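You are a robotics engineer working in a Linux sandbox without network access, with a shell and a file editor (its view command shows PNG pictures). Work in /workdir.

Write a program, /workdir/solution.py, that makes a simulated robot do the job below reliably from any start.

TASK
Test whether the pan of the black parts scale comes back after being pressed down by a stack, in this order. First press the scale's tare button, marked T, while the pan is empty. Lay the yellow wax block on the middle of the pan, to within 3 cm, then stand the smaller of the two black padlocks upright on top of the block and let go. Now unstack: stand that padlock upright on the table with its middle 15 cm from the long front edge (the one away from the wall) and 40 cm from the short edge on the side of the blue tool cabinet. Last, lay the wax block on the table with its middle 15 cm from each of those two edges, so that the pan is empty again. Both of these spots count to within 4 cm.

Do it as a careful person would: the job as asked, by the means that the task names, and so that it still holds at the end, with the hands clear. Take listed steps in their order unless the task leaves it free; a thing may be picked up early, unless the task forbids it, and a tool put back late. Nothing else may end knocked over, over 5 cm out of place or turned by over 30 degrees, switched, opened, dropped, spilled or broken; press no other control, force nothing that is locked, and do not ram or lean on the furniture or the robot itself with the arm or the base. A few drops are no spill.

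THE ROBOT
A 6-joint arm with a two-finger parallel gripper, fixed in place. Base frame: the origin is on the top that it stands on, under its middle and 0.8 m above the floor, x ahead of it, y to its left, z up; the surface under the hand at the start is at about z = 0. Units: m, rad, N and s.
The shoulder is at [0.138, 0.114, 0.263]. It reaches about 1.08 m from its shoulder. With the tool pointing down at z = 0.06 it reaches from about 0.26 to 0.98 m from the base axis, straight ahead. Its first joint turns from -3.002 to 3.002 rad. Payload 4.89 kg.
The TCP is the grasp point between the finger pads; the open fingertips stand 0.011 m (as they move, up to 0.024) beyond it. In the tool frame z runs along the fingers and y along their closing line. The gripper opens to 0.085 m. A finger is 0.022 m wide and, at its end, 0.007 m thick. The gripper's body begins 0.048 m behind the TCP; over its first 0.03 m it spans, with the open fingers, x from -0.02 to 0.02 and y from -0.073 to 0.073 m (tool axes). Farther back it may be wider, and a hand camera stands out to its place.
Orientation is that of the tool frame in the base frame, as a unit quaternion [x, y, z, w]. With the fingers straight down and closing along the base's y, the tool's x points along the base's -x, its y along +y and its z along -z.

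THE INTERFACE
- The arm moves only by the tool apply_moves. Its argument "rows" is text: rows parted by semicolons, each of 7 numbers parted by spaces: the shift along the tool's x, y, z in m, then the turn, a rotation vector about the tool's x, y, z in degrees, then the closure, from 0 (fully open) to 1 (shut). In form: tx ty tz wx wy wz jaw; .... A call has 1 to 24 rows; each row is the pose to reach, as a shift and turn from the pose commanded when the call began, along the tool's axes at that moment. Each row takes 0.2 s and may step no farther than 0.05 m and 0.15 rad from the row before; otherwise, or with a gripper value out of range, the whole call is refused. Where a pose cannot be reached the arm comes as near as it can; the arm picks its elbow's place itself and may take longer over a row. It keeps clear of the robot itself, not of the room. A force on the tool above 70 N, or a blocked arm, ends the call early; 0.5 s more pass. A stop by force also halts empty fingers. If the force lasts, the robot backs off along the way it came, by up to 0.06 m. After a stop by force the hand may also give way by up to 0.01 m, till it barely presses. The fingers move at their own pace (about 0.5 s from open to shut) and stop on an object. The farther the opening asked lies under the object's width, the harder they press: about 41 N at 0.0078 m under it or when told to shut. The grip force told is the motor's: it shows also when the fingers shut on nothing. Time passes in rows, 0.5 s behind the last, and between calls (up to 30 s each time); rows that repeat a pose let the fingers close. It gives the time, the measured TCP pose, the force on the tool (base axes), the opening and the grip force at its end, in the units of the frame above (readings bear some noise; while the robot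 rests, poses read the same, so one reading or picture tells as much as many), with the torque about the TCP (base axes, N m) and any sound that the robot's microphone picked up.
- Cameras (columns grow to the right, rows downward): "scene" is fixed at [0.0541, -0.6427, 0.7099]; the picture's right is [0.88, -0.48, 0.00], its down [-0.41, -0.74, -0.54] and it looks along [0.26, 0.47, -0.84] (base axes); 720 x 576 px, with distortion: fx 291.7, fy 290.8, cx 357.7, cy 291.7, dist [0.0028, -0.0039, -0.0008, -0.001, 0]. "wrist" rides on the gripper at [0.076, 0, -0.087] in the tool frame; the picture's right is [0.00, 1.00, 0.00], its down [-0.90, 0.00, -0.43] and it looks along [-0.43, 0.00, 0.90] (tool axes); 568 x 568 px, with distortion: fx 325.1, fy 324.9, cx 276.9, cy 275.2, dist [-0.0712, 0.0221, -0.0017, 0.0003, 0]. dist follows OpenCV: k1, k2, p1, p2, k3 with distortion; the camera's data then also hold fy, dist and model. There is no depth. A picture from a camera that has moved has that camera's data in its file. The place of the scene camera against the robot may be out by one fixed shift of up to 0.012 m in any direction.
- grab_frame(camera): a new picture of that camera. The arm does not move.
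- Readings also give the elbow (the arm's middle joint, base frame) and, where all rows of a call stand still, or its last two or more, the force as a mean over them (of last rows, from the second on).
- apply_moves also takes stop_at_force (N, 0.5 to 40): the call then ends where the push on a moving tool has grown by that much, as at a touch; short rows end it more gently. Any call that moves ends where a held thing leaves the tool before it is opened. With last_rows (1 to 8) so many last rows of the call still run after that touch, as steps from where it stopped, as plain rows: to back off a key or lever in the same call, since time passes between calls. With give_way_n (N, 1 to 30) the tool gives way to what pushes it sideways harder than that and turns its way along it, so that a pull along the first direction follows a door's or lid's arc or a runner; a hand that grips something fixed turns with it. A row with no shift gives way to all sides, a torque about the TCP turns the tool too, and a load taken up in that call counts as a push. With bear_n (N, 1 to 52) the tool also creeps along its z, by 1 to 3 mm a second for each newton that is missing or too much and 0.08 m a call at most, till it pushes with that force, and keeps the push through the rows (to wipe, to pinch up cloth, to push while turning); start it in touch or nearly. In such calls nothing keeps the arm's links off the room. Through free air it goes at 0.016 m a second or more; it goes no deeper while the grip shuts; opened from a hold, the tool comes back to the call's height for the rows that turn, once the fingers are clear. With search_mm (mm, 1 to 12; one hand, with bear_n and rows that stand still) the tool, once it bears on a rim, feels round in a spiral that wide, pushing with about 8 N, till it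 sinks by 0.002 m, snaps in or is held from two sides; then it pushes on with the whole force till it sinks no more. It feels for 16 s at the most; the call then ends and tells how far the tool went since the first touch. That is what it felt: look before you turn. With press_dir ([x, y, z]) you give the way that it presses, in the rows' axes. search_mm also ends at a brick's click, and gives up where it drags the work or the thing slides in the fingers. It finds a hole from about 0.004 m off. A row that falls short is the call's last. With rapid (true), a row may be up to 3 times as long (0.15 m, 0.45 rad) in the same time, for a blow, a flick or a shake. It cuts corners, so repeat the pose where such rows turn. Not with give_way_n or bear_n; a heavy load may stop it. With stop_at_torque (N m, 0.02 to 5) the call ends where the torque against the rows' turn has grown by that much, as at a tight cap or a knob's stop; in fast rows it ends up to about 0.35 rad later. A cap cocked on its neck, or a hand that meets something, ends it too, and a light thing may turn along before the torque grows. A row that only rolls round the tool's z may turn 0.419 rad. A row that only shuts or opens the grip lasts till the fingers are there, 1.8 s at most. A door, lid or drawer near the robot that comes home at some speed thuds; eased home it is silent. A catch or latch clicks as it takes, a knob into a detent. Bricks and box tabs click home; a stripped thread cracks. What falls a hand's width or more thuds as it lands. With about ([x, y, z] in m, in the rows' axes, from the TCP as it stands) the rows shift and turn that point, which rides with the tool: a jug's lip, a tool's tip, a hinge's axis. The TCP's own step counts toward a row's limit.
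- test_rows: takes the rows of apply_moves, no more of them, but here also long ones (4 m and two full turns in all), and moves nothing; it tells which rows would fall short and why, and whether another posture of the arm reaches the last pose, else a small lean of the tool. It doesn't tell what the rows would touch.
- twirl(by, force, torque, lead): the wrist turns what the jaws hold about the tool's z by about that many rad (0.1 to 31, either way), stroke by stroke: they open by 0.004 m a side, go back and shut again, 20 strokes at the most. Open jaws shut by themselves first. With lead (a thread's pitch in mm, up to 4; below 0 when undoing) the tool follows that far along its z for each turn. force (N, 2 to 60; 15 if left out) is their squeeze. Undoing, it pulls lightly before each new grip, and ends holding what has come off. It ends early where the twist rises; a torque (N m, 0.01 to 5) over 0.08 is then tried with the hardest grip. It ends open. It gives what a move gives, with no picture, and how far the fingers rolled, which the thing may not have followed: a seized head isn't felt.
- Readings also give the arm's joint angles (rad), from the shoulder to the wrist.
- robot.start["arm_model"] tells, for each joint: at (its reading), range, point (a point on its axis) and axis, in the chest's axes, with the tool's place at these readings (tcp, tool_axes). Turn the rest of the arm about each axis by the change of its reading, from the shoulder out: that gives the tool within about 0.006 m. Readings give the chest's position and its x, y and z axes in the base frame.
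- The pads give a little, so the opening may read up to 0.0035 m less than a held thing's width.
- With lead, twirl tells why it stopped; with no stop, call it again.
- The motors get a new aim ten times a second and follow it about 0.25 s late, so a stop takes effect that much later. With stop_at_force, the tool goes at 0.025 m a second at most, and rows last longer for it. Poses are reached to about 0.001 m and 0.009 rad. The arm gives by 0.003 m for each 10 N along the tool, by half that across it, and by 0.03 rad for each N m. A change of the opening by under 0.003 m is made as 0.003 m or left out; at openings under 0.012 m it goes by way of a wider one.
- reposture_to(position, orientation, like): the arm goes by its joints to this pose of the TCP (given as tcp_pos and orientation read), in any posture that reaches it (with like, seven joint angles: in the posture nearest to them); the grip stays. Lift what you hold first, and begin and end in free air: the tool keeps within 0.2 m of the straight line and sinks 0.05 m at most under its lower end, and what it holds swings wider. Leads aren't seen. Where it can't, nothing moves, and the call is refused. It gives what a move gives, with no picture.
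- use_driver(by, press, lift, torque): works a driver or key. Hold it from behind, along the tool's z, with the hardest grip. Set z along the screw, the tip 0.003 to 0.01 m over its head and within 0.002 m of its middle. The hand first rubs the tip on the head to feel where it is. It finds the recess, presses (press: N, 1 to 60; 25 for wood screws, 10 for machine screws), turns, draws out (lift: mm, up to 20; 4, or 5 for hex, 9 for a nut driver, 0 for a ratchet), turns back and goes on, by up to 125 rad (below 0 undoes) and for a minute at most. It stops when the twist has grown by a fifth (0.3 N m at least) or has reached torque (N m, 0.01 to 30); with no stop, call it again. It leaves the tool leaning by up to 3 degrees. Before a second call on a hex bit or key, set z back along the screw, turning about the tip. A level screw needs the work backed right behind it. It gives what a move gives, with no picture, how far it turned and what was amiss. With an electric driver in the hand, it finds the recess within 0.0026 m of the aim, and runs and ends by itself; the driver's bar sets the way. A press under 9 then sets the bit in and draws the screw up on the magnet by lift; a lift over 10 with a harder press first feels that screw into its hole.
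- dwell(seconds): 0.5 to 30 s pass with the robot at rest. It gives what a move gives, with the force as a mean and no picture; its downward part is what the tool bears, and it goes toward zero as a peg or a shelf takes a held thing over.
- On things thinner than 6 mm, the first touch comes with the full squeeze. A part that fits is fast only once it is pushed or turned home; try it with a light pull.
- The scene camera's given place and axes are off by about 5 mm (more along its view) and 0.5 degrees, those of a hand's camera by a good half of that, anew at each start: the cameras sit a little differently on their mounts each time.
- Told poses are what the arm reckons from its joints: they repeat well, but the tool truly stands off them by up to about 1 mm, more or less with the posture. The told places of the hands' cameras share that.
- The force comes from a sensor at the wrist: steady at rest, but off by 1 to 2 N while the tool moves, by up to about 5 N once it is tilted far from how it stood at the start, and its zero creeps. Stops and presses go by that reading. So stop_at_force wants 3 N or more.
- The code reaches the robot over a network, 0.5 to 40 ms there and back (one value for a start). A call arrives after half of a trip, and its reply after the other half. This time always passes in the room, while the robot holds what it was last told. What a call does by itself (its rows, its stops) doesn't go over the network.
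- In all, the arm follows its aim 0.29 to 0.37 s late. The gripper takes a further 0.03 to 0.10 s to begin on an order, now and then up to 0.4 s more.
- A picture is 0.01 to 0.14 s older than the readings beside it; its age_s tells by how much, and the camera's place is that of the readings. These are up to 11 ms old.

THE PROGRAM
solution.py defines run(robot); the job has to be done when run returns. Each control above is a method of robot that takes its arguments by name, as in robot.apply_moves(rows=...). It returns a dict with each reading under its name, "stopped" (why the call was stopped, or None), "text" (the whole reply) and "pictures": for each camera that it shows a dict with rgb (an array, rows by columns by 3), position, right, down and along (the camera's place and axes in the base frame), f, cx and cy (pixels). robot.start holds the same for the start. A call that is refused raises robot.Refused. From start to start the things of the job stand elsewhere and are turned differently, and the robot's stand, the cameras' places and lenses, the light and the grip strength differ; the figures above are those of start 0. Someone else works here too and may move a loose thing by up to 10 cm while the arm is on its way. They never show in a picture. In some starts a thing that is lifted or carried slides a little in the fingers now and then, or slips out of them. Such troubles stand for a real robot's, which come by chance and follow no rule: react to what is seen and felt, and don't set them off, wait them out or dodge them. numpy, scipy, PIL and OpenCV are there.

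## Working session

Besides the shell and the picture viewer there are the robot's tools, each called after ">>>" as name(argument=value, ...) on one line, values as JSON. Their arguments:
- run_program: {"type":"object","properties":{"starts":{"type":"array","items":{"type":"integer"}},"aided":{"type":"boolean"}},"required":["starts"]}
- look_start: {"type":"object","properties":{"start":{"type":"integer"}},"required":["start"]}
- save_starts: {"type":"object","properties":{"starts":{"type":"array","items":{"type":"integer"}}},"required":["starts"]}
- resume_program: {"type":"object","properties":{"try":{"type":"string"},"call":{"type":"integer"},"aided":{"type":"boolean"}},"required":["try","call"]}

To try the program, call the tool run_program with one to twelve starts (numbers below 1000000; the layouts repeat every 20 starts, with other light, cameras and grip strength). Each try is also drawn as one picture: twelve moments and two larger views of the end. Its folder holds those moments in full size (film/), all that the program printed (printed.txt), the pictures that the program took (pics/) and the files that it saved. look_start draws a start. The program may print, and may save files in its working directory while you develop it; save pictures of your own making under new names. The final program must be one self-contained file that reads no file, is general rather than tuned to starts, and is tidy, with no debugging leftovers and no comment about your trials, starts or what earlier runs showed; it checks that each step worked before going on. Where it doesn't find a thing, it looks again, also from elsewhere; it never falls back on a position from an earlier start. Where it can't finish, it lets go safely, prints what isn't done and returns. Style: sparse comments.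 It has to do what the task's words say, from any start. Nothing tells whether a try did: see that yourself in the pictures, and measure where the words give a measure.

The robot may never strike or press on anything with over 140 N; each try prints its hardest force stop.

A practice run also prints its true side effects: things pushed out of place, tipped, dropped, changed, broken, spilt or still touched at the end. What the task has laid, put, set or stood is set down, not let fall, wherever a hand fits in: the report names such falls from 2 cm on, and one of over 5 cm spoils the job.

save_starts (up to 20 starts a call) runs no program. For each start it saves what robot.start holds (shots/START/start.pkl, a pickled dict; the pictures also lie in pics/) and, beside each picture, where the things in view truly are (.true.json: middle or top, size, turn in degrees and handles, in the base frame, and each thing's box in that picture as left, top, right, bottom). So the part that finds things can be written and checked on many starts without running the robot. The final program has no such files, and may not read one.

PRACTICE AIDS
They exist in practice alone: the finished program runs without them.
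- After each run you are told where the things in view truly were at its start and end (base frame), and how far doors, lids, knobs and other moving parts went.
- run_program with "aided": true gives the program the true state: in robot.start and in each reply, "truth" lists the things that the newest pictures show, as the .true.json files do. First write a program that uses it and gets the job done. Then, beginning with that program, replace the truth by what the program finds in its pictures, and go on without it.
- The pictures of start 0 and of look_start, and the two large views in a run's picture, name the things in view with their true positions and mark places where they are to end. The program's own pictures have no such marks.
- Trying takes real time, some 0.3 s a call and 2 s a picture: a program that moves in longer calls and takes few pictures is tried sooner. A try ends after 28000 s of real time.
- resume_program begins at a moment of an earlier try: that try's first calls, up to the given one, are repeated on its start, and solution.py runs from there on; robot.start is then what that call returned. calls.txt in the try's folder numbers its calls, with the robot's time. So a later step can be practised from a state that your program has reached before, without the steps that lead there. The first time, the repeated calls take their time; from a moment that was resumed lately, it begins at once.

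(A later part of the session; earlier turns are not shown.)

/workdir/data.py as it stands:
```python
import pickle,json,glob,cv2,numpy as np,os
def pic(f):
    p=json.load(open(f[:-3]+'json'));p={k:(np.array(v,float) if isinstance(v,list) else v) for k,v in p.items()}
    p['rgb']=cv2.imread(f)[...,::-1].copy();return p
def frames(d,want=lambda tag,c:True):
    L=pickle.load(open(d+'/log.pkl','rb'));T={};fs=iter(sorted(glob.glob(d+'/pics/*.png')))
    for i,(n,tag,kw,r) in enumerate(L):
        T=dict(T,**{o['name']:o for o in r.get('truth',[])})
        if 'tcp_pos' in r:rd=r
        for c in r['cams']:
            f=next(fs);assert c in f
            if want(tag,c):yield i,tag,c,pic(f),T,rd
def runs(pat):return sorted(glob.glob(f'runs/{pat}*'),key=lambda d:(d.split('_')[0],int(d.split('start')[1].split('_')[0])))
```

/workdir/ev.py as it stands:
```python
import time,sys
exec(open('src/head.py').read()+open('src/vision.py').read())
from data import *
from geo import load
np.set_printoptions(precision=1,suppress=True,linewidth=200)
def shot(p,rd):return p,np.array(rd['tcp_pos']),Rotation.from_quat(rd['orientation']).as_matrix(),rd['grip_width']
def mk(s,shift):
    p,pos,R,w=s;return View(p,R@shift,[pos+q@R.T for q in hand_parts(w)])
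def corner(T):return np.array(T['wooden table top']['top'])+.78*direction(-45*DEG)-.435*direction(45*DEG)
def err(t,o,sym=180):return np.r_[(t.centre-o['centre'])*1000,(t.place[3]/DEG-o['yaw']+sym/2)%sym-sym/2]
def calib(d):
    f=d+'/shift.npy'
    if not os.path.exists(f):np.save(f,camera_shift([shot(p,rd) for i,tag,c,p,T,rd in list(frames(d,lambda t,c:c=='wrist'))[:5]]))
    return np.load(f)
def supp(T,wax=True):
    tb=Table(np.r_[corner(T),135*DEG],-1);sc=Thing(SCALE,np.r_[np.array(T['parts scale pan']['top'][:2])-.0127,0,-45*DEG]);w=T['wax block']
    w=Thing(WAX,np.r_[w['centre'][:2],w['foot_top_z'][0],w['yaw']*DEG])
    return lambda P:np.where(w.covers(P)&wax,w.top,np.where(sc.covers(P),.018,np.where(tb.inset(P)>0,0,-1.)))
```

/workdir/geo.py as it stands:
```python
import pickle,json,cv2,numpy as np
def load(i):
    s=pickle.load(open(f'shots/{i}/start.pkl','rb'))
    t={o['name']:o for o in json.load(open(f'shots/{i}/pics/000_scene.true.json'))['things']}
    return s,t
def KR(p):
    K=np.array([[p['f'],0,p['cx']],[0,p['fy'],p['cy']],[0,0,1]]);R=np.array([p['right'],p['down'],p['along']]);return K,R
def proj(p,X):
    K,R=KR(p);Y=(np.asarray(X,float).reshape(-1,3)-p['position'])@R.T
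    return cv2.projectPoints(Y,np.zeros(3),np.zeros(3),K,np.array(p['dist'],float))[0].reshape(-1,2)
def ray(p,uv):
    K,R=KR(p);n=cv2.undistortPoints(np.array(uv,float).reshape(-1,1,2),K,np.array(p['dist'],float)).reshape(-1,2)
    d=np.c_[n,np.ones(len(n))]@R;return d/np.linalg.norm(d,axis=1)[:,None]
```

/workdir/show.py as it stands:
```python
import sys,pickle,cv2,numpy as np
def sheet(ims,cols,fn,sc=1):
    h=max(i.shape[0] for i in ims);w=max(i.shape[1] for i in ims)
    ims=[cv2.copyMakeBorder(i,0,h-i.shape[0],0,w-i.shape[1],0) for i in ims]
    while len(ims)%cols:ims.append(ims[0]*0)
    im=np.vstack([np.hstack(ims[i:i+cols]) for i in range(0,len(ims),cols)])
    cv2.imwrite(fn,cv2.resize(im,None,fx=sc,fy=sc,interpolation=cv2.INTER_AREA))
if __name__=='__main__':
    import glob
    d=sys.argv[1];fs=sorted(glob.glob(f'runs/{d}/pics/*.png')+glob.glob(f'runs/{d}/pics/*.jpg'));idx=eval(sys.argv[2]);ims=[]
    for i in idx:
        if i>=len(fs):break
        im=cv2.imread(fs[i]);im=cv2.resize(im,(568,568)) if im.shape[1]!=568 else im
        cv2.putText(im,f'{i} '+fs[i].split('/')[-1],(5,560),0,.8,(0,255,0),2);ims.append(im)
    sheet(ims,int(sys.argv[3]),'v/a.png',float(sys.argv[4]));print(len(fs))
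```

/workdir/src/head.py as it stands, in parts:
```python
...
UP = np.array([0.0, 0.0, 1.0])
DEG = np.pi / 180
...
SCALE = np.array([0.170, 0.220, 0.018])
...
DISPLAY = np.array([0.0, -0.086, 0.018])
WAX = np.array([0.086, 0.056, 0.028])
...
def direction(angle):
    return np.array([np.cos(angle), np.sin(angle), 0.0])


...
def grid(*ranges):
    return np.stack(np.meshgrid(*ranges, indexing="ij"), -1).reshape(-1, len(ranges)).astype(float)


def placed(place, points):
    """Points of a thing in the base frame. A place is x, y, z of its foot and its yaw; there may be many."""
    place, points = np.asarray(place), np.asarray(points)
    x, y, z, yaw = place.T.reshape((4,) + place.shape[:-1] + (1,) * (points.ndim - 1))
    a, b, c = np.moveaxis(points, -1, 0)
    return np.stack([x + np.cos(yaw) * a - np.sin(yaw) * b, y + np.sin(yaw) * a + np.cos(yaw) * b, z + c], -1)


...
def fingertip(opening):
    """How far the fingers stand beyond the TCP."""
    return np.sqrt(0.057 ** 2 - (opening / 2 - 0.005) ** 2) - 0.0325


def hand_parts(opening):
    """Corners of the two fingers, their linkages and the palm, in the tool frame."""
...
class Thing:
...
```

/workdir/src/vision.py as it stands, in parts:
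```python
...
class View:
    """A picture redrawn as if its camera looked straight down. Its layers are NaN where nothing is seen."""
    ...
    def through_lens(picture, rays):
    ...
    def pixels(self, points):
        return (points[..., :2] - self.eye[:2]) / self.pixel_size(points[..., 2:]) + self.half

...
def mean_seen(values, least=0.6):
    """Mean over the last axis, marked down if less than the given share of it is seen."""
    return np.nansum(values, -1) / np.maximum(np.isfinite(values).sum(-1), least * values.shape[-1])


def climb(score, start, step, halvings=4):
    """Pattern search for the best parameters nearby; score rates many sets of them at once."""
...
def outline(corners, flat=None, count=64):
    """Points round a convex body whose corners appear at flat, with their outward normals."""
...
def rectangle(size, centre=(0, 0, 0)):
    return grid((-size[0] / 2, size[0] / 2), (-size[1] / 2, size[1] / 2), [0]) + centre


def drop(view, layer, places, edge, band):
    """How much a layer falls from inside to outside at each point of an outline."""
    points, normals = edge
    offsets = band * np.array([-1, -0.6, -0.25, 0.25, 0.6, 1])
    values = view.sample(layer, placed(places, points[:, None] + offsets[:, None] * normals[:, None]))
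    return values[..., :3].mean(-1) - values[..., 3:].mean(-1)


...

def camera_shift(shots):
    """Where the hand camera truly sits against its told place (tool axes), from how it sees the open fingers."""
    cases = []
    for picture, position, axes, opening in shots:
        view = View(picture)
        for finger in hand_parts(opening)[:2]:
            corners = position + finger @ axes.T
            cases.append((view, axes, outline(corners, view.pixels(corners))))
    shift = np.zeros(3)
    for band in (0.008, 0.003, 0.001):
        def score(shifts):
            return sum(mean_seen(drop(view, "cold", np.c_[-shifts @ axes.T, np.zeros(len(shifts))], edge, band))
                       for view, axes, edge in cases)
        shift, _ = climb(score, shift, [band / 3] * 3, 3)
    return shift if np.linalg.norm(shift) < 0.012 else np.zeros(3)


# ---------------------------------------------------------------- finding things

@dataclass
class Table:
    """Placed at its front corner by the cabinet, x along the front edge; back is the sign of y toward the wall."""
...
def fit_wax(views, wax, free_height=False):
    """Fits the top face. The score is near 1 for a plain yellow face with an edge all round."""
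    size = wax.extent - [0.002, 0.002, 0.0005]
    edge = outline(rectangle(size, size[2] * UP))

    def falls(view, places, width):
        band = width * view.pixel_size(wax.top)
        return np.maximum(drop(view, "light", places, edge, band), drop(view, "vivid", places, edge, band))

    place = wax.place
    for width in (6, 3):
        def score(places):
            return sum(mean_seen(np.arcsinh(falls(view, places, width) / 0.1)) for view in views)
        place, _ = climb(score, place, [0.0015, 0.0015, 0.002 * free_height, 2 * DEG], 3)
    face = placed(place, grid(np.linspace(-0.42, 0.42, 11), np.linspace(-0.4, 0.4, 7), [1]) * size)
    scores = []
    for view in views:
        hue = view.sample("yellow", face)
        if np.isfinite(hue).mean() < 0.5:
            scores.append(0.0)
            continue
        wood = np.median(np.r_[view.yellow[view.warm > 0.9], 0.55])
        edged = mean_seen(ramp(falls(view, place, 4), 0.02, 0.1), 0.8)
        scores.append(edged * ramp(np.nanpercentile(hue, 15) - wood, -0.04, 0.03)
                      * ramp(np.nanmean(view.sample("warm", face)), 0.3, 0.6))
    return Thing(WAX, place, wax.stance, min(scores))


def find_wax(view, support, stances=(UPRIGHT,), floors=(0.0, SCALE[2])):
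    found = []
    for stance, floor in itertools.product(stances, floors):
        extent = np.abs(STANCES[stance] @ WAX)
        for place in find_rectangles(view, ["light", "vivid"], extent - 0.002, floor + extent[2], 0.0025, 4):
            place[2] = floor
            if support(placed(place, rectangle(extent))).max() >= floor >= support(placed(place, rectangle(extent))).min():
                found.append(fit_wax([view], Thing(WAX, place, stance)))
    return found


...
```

View /workdir/v/a.png

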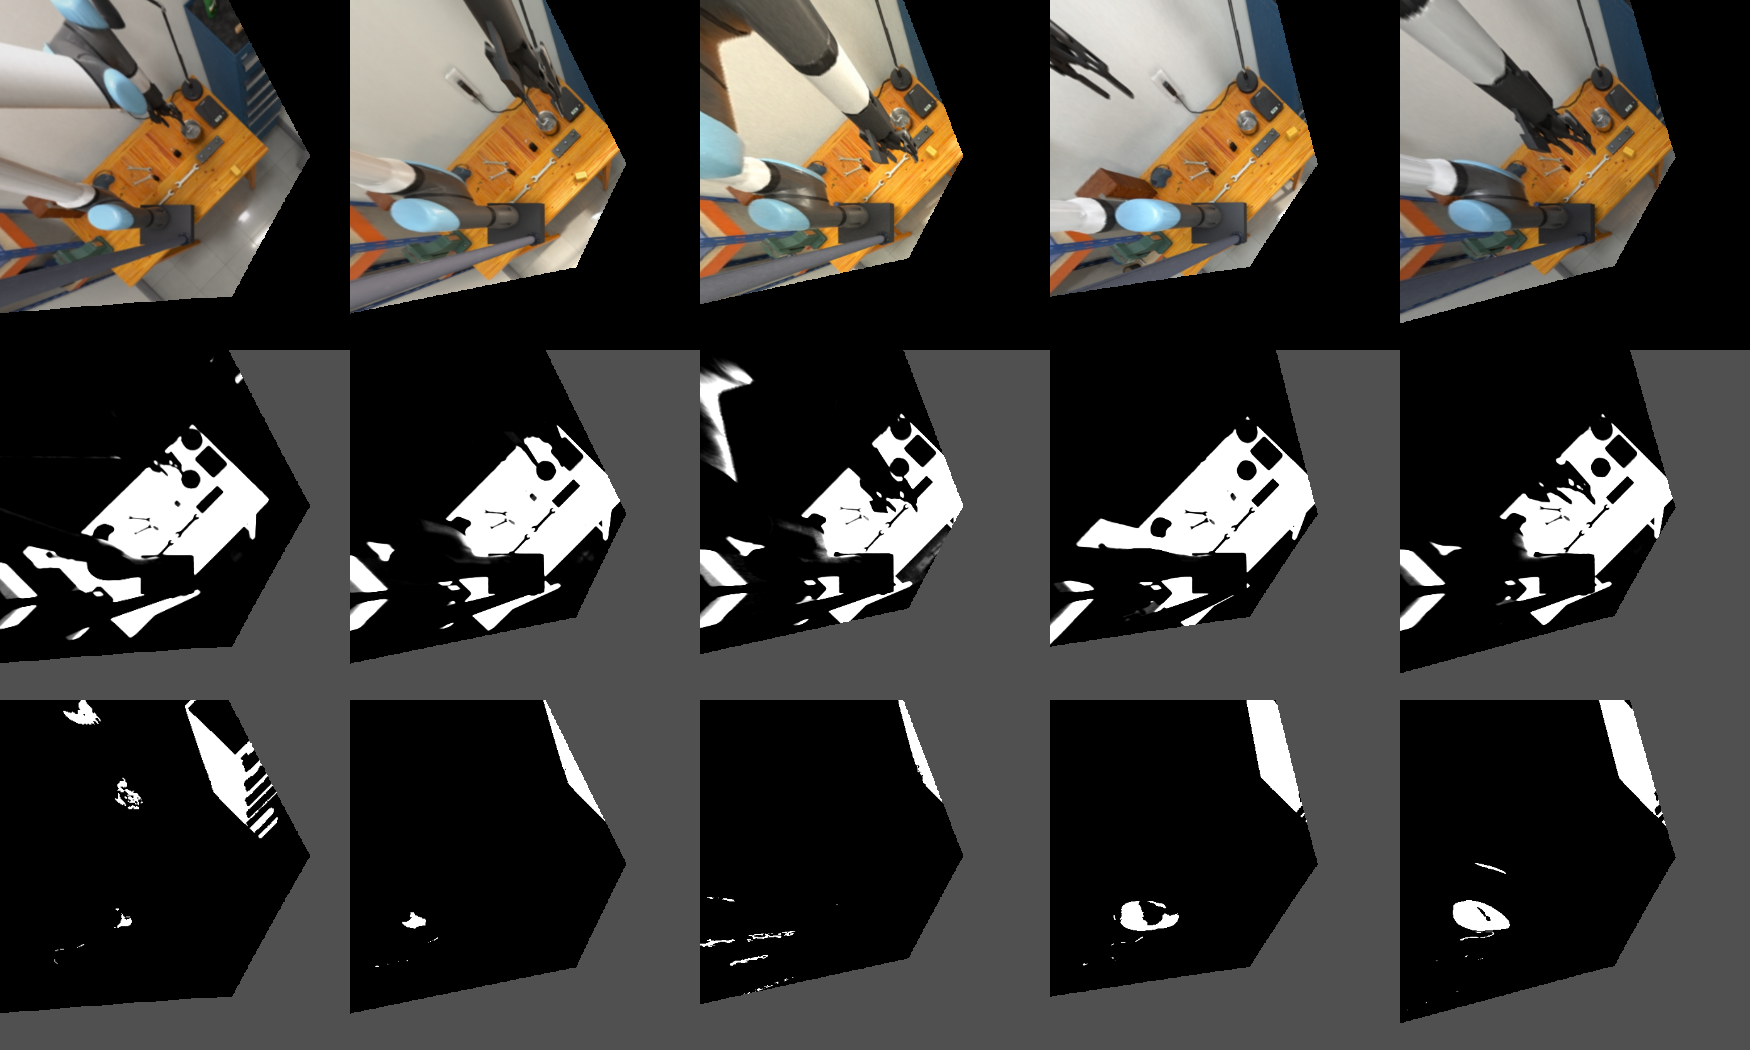

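```bash
cd /workdir && cat > e3.py <<'E'
from ev import *
from show import sheet
ims=[]
for d in runs('003')+runs('007'):
    F=list(frames(d,lambda t,c:t in('near wax block','mid wax block','survey')));sh=calib(d);o=[]
    Rc=np.array([[0,1,0],[-.9,0,-.43],[-.43,0,.9]])
    for f in F[2:4]:
        s=shot(f[3],f[5]);w=f[4]['wax block']
        t=fit_wax([mk(s,0*sh)],Thing(WAX,np.r_[w['centre'][:2],0,w['yaw']*DEG]),True)
        o.append(Rc@s[2].T@(np.array(w['centre'])-t.centre)*1000)
    print(d[5:],'calib',Rc@sh*1000,'need',*o)
    p,pos,R,w=shot(F[0][3],F[0][5]);im=cv2.resize(p['rgb'][...,::-1],None,fx=3,fy=3)
    A=np.array([p['right'],p['down'],p['along']])
    for q in hand_parts(w):
        c=View.through_lens(p,(pos+q@R.T-p['position']-R@sh)@A.T)*3+1
        cv2.polylines(im,[cv2.convexHull(c.astype(np.int32))],True,(0,255,0),1)
    ims.append(im[930:1530,100:1600])
sheet(ims[:4],2,'v/a.png',.65)
E
python e3.py
```

```text
003_start0 calib [ 4.2 -2.1 -3.2] need [ 3.8 -2.8  7.1] [ 0.5 -0.2 -6.5]
003_start1 calib [ 2.9 -8.7 -3.2] need [  1.   -3.7 -27.3] [-2.7  8.  14.2]
003_start2 calib [1.2 0.2 6. ] need [ -2.8   3.3 -27. ] [ -0.4  -2.8 -20.9]
003_start3 calib [-2.6 -6.2 -0.5] need [ -1.2  -3.  -23.9] [ -0.3  -6.1 -19.3]
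003_start4 calib [-3.3  0.2 -5.7] need [ 0.4  1.4 -1.5] [ 3.6 -5.2  3.6]
003_start6 calib [ 4.1 -2.3 -0.6] need [  1.2   0.8 -32.4] [-3.   5.1  2.9]
003_start8 calib [-3.1 -2.1 -1.8] need [ -5.8  -1.7 -24.9] [ -3.8  -6.  -18.8]
003_start11 calib [ 0.9 -4.4  1.2] need [ -0.3  -4.3 -20.9] [-2.4  2.   8.4]
003_start12 calib [ 0.6 -4.7 -1.1] need [ -3.4   0.7 -27.5] [-1.  -1.1  1. ]
003_start14 calib [1.3 0.5 1. ] need [  0.2   2.5 -27. ] [  1.    0.5 -22. ]
003_start15 calib [-1.2 -2.6  1.9] need [ -1.5   1.7 -22.5] [ -1.    0.7 -15.5]
003_start19 calib [ 1.6 -3.9 -0.4] need [ -4.   -2.1 -22.9] [-3.5  3.1 -9.1]
007_start20 calib [-0.8 -1.   6. ] need [  1.5  -2.1 -20.9] [  2.8  -4.  -17.9]
007_start24 calib [ 2.6 -4.8 -4.5] need [-6.5 -0.7  5. ] [ 3.9 -6.3  1.1]
007_start25 calib [-2.7 -3.1 -2.5] need [ -2.2  -0.5 -31.4] [ 2.7 -2.3  0.1]
007_start27 calib [ 0.5 -3.2 -0.6] need [ -2.9  -1.  -28.4] [ 2.5 -5.5  6.1]
007_start29 calib [-1.9 -2.6 -0.5] need [ -5.1   0.5 -24.5] [ -1.5  -5.  -18.8]
007_start33 calib [-2.  -7.4 -0.7] need [ -3.   -2.8 -21.4] [ -1.9  -5.3 -15.8]
```

View /workdir/v/a.png

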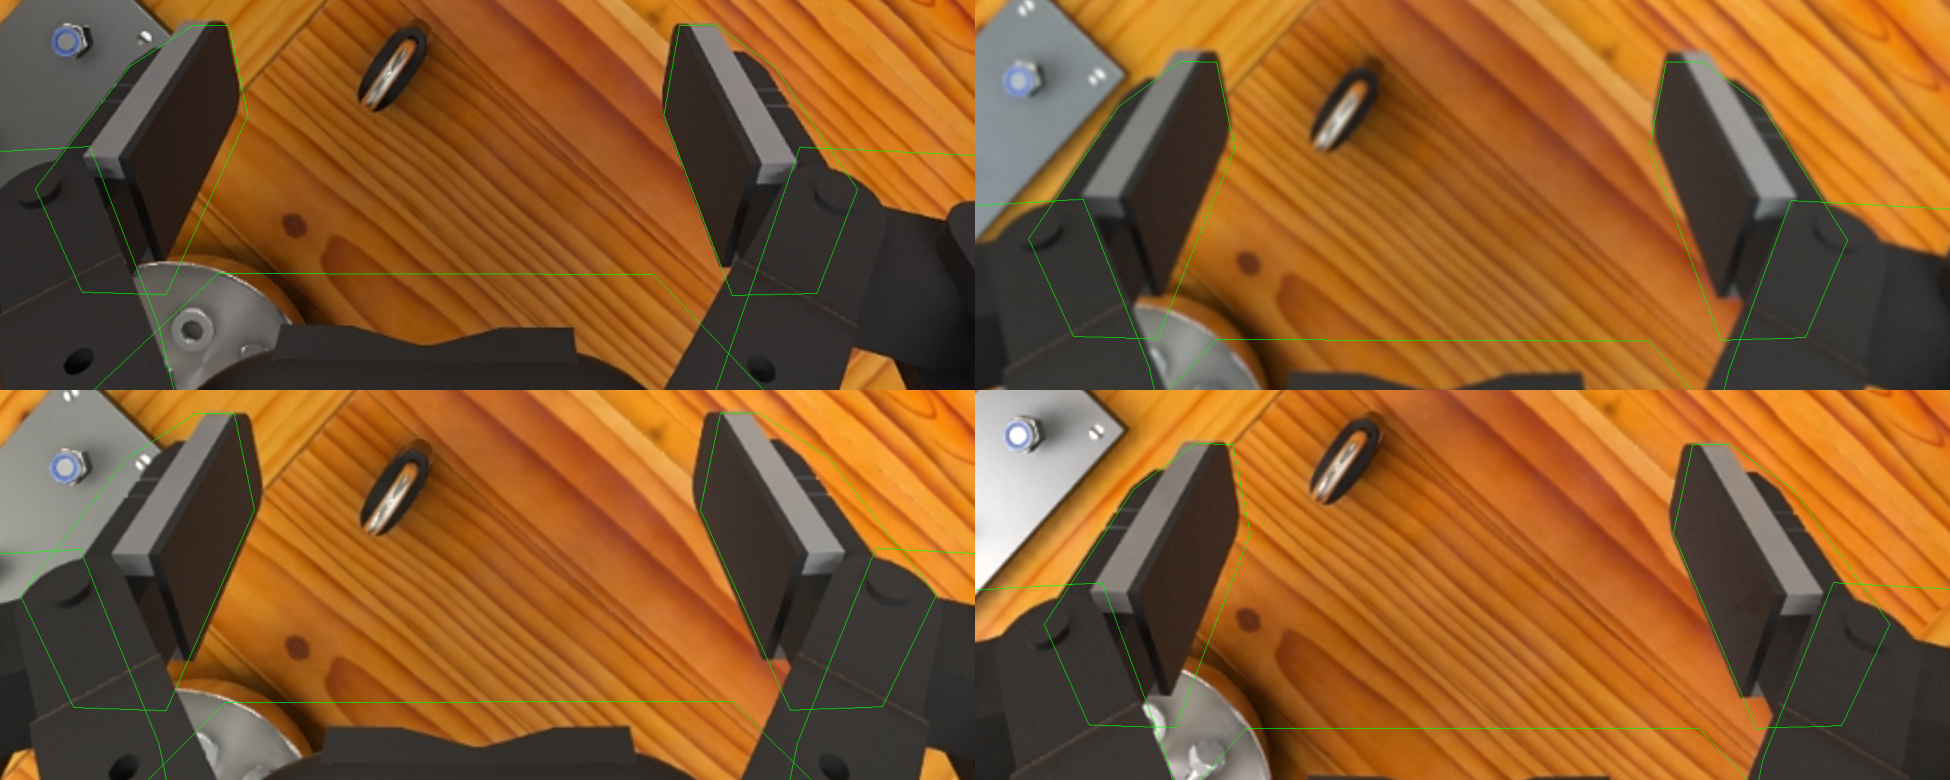

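```bash
cd /workdir && python - <<'E'
s=open('src/vision.py').read()
a=s.index("def camera_shift");b=s.index("# ---------------------------------------------------------------- finding")
s=s[:a]+'''def camera_shift(shots):
    """Where the hand camera truly sits against its told place (tool axes), from how it sees the open fingers."""
    cases = []
    for picture, position, axes, opening in shots:
        view, tip = View(picture), fingertip(opening)
        for side in (-1, 1):
            pad = position + grid([-0.011, 0.011], side * (opening / 2 + np.array([0, 0.007])), [tip - 0.03, tip]) @ axes.T
            points, normals = outline(pad, view.pixels(pad))
            _, y, z = ((points - position) @ axes).T
            free = (z > tip - 0.01) | (abs(y) < opening / 2 + 1e-4)
            cases.append((view, axes, (points[free], normals[free])))
    shift = np.zeros(3)
    for band in (0.006, 0.003, 0.001):
        def score(shifts):
            return sum(mean_seen(drop(view, "cold", np.c_[-shifts @ axes.T, np.zeros(len(shifts))], edge, band))
                       for view, axes, edge in cases)
        shift, _ = climb(score, shift, [band / 3] * 3, 3)
    return shift if np.linalg.norm(shift) < 0.012 else np.zeros(3)


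'''+s[b:]
open('src/vision.py','w').write(s)
E
rm runs/*/shift.npy; cat > e3.py <<'E'
from ev import *
from show import sheet
ims=[]
def draw(p,pts,sh,c,half=70,k=3,cols=((0,255,0),(255,0,0),(0,0,255))):
    A=np.array([p['right'],p['down'],p['along']]);pr=lambda q:View.through_lens(p,(q-p['position']-sh)@A.T)
    c=pr(np.array(c));M=np.array([[k,0,k*(half-c[0])],[0,k,k*(half-c[1])]]);im=cv2.warpAffine(np.ascontiguousarray(p['rgb'][...,::-1]),M,(int(2*half*k),)*2)
    for q,col in zip(pts,cols):
        for u in pr(q):cv2.circle(im,tuple(np.round(M@np.r_[u,1]).astype(int).tolist()),1,col,-1)
    return im
if __name__=='__main__':
  i2=[]
  for d in runs('003')+runs('007'):
    F=list(frames(d,lambda t,c:t in('near wax block','button')));sh=calib(d);o=[]
    Rc=np.array([[0,1,0],[-.9,0,-.43],[-.43,0,.9]]);print(d[5:],Rc@sh*1000)
    f=F[1];s=shot(f[3],f[5]);w=f[4]['wax block'];pl=np.r_[w['centre'][:2],0,w['yaw']*DEG]
    ims.append(draw(f[3],[placed(pl,outline(rectangle(WAX,WAX[2]*UP))[0])],s[2]@sh,w['centre'],110,1.4))
    f=F[0];s=shot(f[3],f[5]);T=f[4];pl=np.r_[T['parts scale']['centre'][:2],0,-45*DEG];b=np.array(T['parts scale tare button']['handles'][0])
    arc=np.array([direction(a) for a in np.arange(0,6.28,.3)])
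    i2.append(draw(f[3],[np.r_[placed(pl,outline(rectangle(SCALE,SCALE[2]*UP),count=200)[0]),b+.008*arc,[b]],placed(pl,outline(rectangle([.06,.024],DISPLAY))[0])],s[2]@sh,placed(pl,[.03,-.086,.02]),110,1.4))
  print(w,T['parts scale'],T['parts scale tare button'])
  sheet(ims[:12]+i2[:12],6,'v/a.png',1)
E
python e3.py
```

```text
003_start0 [ 5.1 -1.3 -1.7]
003_start1 [ 2.  -6.2  0.7]
003_start2 [ 2.  -0.2  2.7]
003_start3 [-1.  -3.3  2. ]
003_start4 [-2.8  1.  -0.9]
003_start6 [ 2.2 -2.4  0.3]
003_start8 [-3.6 -0.5  3.4]
003_start11 [ 1.9 -3.9  5.1]
003_start12 [-1.2 -2.5  2. ]
003_start14 [ 0.8  0.3 -0.5]
003_start15 [-2.2 -1.6  3.8]
003_start19 [ 0.  -1.7  3.5]
007_start20 [1.7 0.9 5.8]
007_start24 [ 1.6 -4.  -1.3]
007_start25 [-1.8 -0.6  1.1]
007_start27 [ 2.9 -1.5  0.9]
007_start29 [-1.3  1.6  3.2]
007_start33 [-2.  -5.8  8.2]
{'name': 'wax block', 'centre': [0.667, -0.528, 0.014], 'size': [0.086, 0.056, 0.028], 'yaw': 151.0, 'tilt': 0, 'foot_top_z': [0.0, 0.028]} {'name': 'parts scale', 'centre': [0.941, -0.346, 0.009], 'size': [0.17, 0.22, 0.018], 'yaw': -45.0, 'tilt': 0, 'foot_top_z': [0.0, 0.018]} {'name': 'parts scale tare button', 'centre': [0.919, -0.446, 0.019], 'handles': [[0.919, -0.446, 0.021]], 'moves': 'slides', 'axis': [0.0, 0.0, -1.0], 'now': -0.0, 'shut_open': [0.0, 0.002]}
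```

View /workdir/v/a.png

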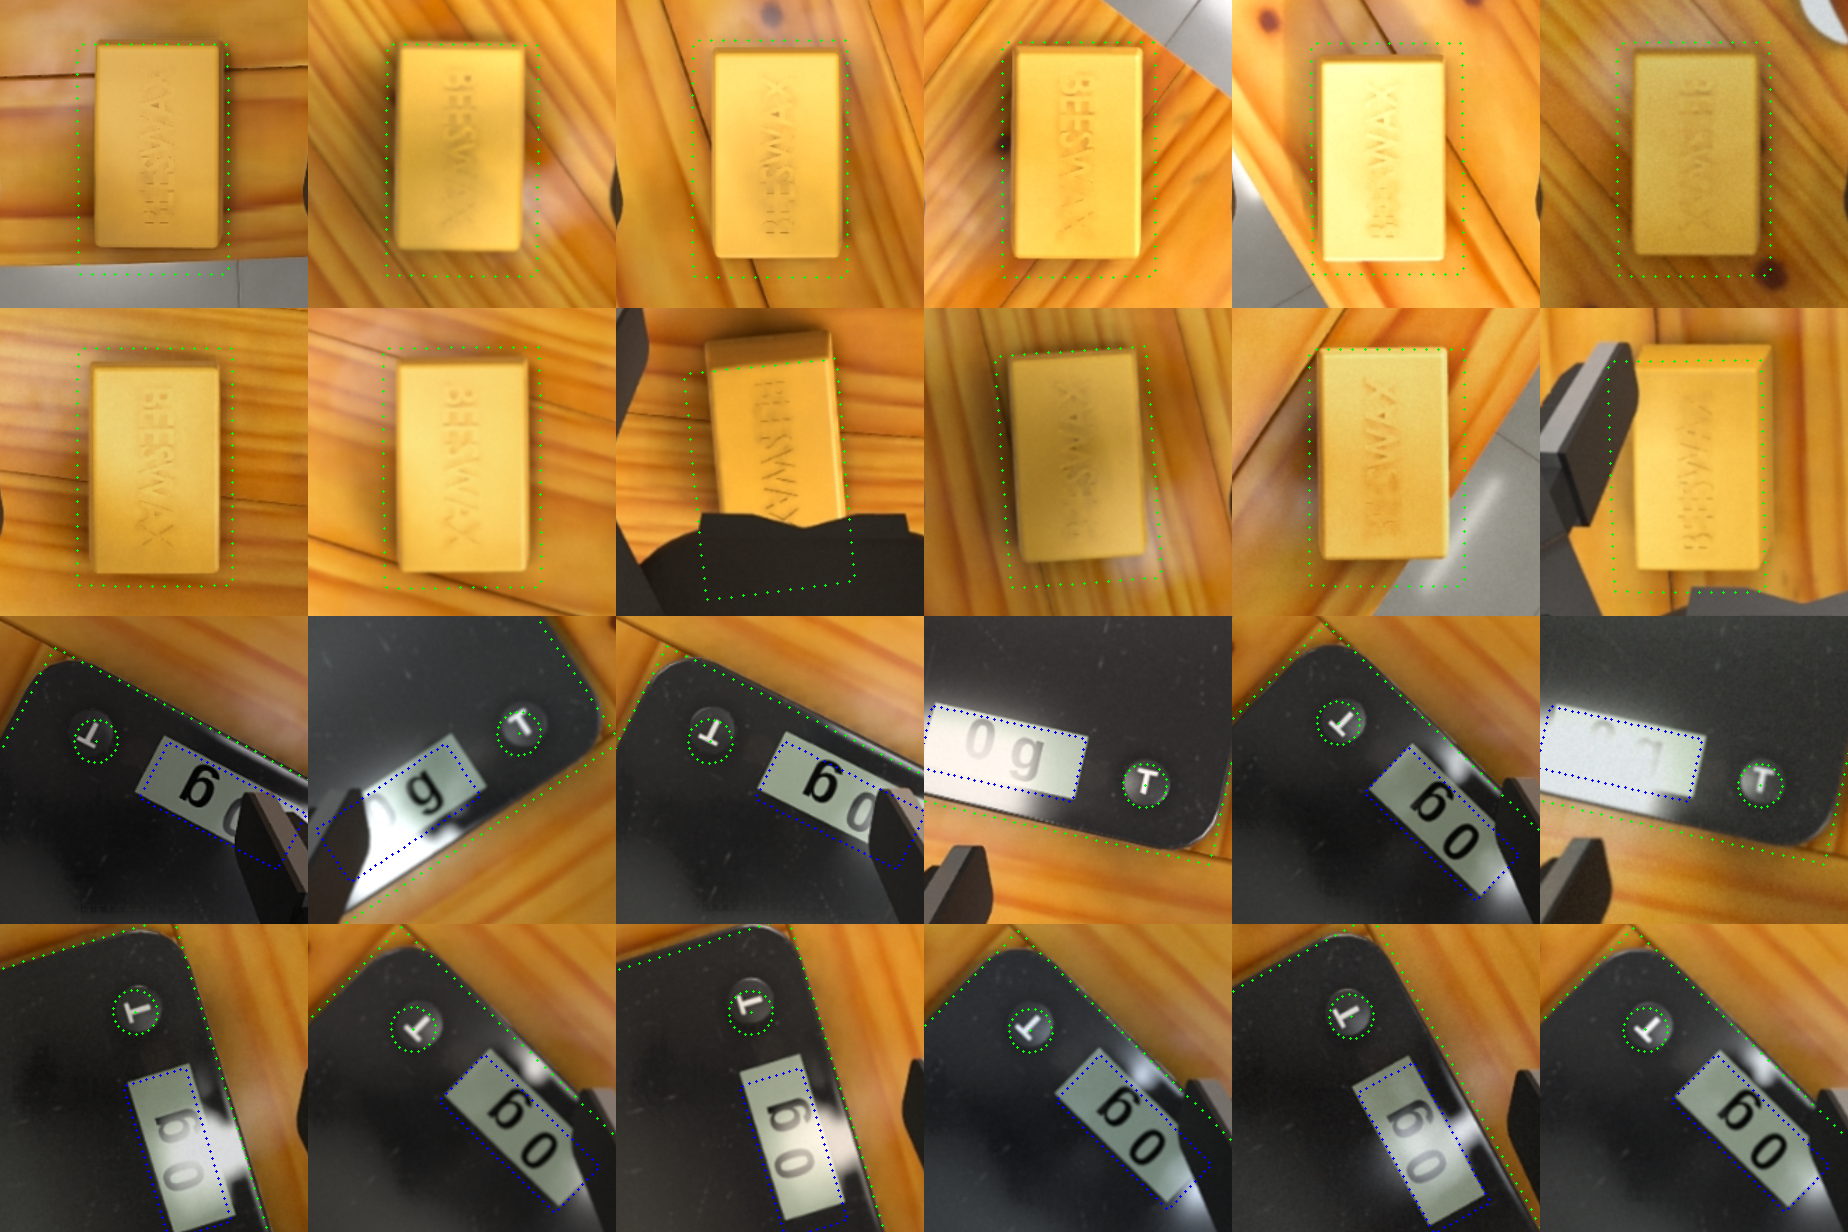

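```bash
cd /workdir && sed -i 's/size = wax.extent - \[0.002, 0.002, 0.0005\]/size = wax.extent - [0.009, 0.009, 0.0005]/; s/extent - 0.002, floor/extent - 0.009, floor/' src/vision.py && cat > e4.py <<'E'
from ev import *
Rc=np.array([[0,1,0],[-.9,0,-.43],[-.43,0,.9]]);A=[]
for d in runs('003')+runs('007'):
    F=list(frames(d,lambda t,c:t in('near wax block','mid wax block','grip wax block')));sh=calib(d);o=[]
    k=[f[1] for f in F].index('grip wax block')
    for f in F[k-2:k+1]:
        s=shot(f[3],f[5]);w=f[4]['wax block']
        t=fit_wax([mk(s,0*sh)],Thing(WAX,np.r_[w['centre'][:2],0,w['yaw']*DEG]),True)
        t=fit_wax([mk(s,0*sh)],t,True)
        o.append(Rc@s[2].T@(np.array(w['centre'])-t.centre)*1000)
    p=f[3];print(d[5:],'calib',Rc@sh*1000,'need',*o,'told',(p['position']-s[1])@s[2]*1000,p['along']@s[2]*100)
E
python e4.py
```

```text
003_start0 calib [ 5.1 -1.3 -1.7] need [-3.7 -2.2 -4.4] [3.  1.3 3.4] [ 4.   1.7 -2. ] told [ 77.3   1.  -86. ] [-43.    0.   90.3]
003_start1 calib [ 2.  -6.2  0.7] need [ 1.2 -2.7 -2.4] [ 2.8 -1.   0.5] [ 3.5 -3.  -4.9] told [ 77.1  -1.  -86.1] [-42.9   0.1  90.3]
003_start2 calib [ 2.  -0.2  2.7] need [-2.1  3.7 -2.1] [-0.5  0.1 -2.5] [ 0.2  0.4 -5.5] told [ 74.6   0.1 -87.4] [-42.9  -0.   90.3]
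003_start3 calib [-1.  -3.3  2. ] need [-1.3 -1.9  0.6] [-0.5 -0.6  2.5] [-0.9 -0.7 -3.5] told [ 76.9  -1.  -86. ] [-43.1   0.2  90.2]
003_start4 calib [-2.8  1.  -0.9] need [-5.3  0.2 -6.5] [-1.3 -0.9 -6.5] [-0.9 -0.  -9. ] told [ 75.8  -1.7 -86.7] [-42.9  -0.1  90.3]
003_start6 calib [ 2.2 -2.4  0.3] need [ 1.2  1.3 -7.5] [ 1.6 -1.9 -6.4] [ 1.2 -1.6 -6.9] told [ 75.6   0.8 -86.9] [-43.2   0.   90.2]
003_start8 calib [-3.6 -0.5  3.4] need [-5.2 -0.4 -1. ] [-4.2 -3.  -1.9] [-3.1 -1.  -2.9] told [ 74.6   0.1 -87. ] [-42.9  -0.   90.3]
003_start11 calib [ 1.9 -3.9  5.1] need [-0.2 -3.4  3.1] [ 1.5 -5.   0.6] [ 0.9 -5.6 -3.4] told [ 74.7  -0.3 -86.8] [-43.    0.1  90.3]
003_start12 calib [-1.2 -2.5  2. ] need [-4.6  2.  -4.5] [-0.1  1.8 -1.1] [-0.2  0.9 -5. ] told [ 75.9  -1.5 -86.6] [-43.1   0.1  90.3]
003_start14 calib [ 0.8  0.3 -0.5] need [ 0.   2.7 -2.6] [ 1.2  4.6 -0.6] [ 1.8  2.7 -4.1] told [ 77.2  -0.8 -86.1] [-43.1   0.1  90.2]
003_start15 calib [-2.2 -1.6  3.8] need [-1.9  2.4  1.4] [-1.3  3.3  2.4] [-0.9  1.3 -2. ] told [ 76.6  -1.  -86.4] [-42.9   0.   90.3]
003_start19 calib [ 0.  -1.7  3.5] need [-2.9 -0.8  1. ] [-2.7 -0.9  0. ] [-2.6  0.7 -0.5] told [ 77.4   0.6 -85.8] [-43.    0.1  90.3]
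007_start20 calib [1.7 0.9 5.8] need [ 0.8 -1.4  1. ] [ 2.4 -0.3  1. ] [ 1.6 -0.2 -4.5] told [ 75.   -1.3 -87. ] [-43.1  -0.1  90.2]
007_start24 calib [ 1.6 -4.  -1.3] need [ 1.   0.7 -9. ] [-0.6 -2.2 -7.4] [-0.8 -2.  -9.9] told [ 75.5   1.3 -86.8] [-43.    0.   90.3]
007_start25 calib [-1.8 -0.6  1.1] need [-1.5 -0.1 -5. ] [-1.5  1.6 -5. ] [-1.5  1.6 -5. ] told [ 77.4   0.2 -86. ] [-43.   -0.   90.3]
007_start27 calib [ 2.9 -1.5  0.9] need [-2.7 -0.1 -3.5] [-2.3 -1.2 -5. ] [-3.  -1.2 -6.5] told [ 76.    1.5 -86.5] [-43.1   0.2  90.2]
007_start29 calib [-1.3  1.6  3.2] need [-4.8  1.   1. ] [-1.6 -1.7 -0.4] [ 5.7 12.2 -6.8] told [ 75.    0.2 -87.3] [-43.   -0.   90.3]
007_start33 calib [-2.  -5.8  8.2] need [-3.3 -1.7  2. ] [-1.8 -0.1  5.5] [-2.7 -0.3 -1.5] told [ 77.9   0.1 -85.8] [-42.9   0.   90.3]
```

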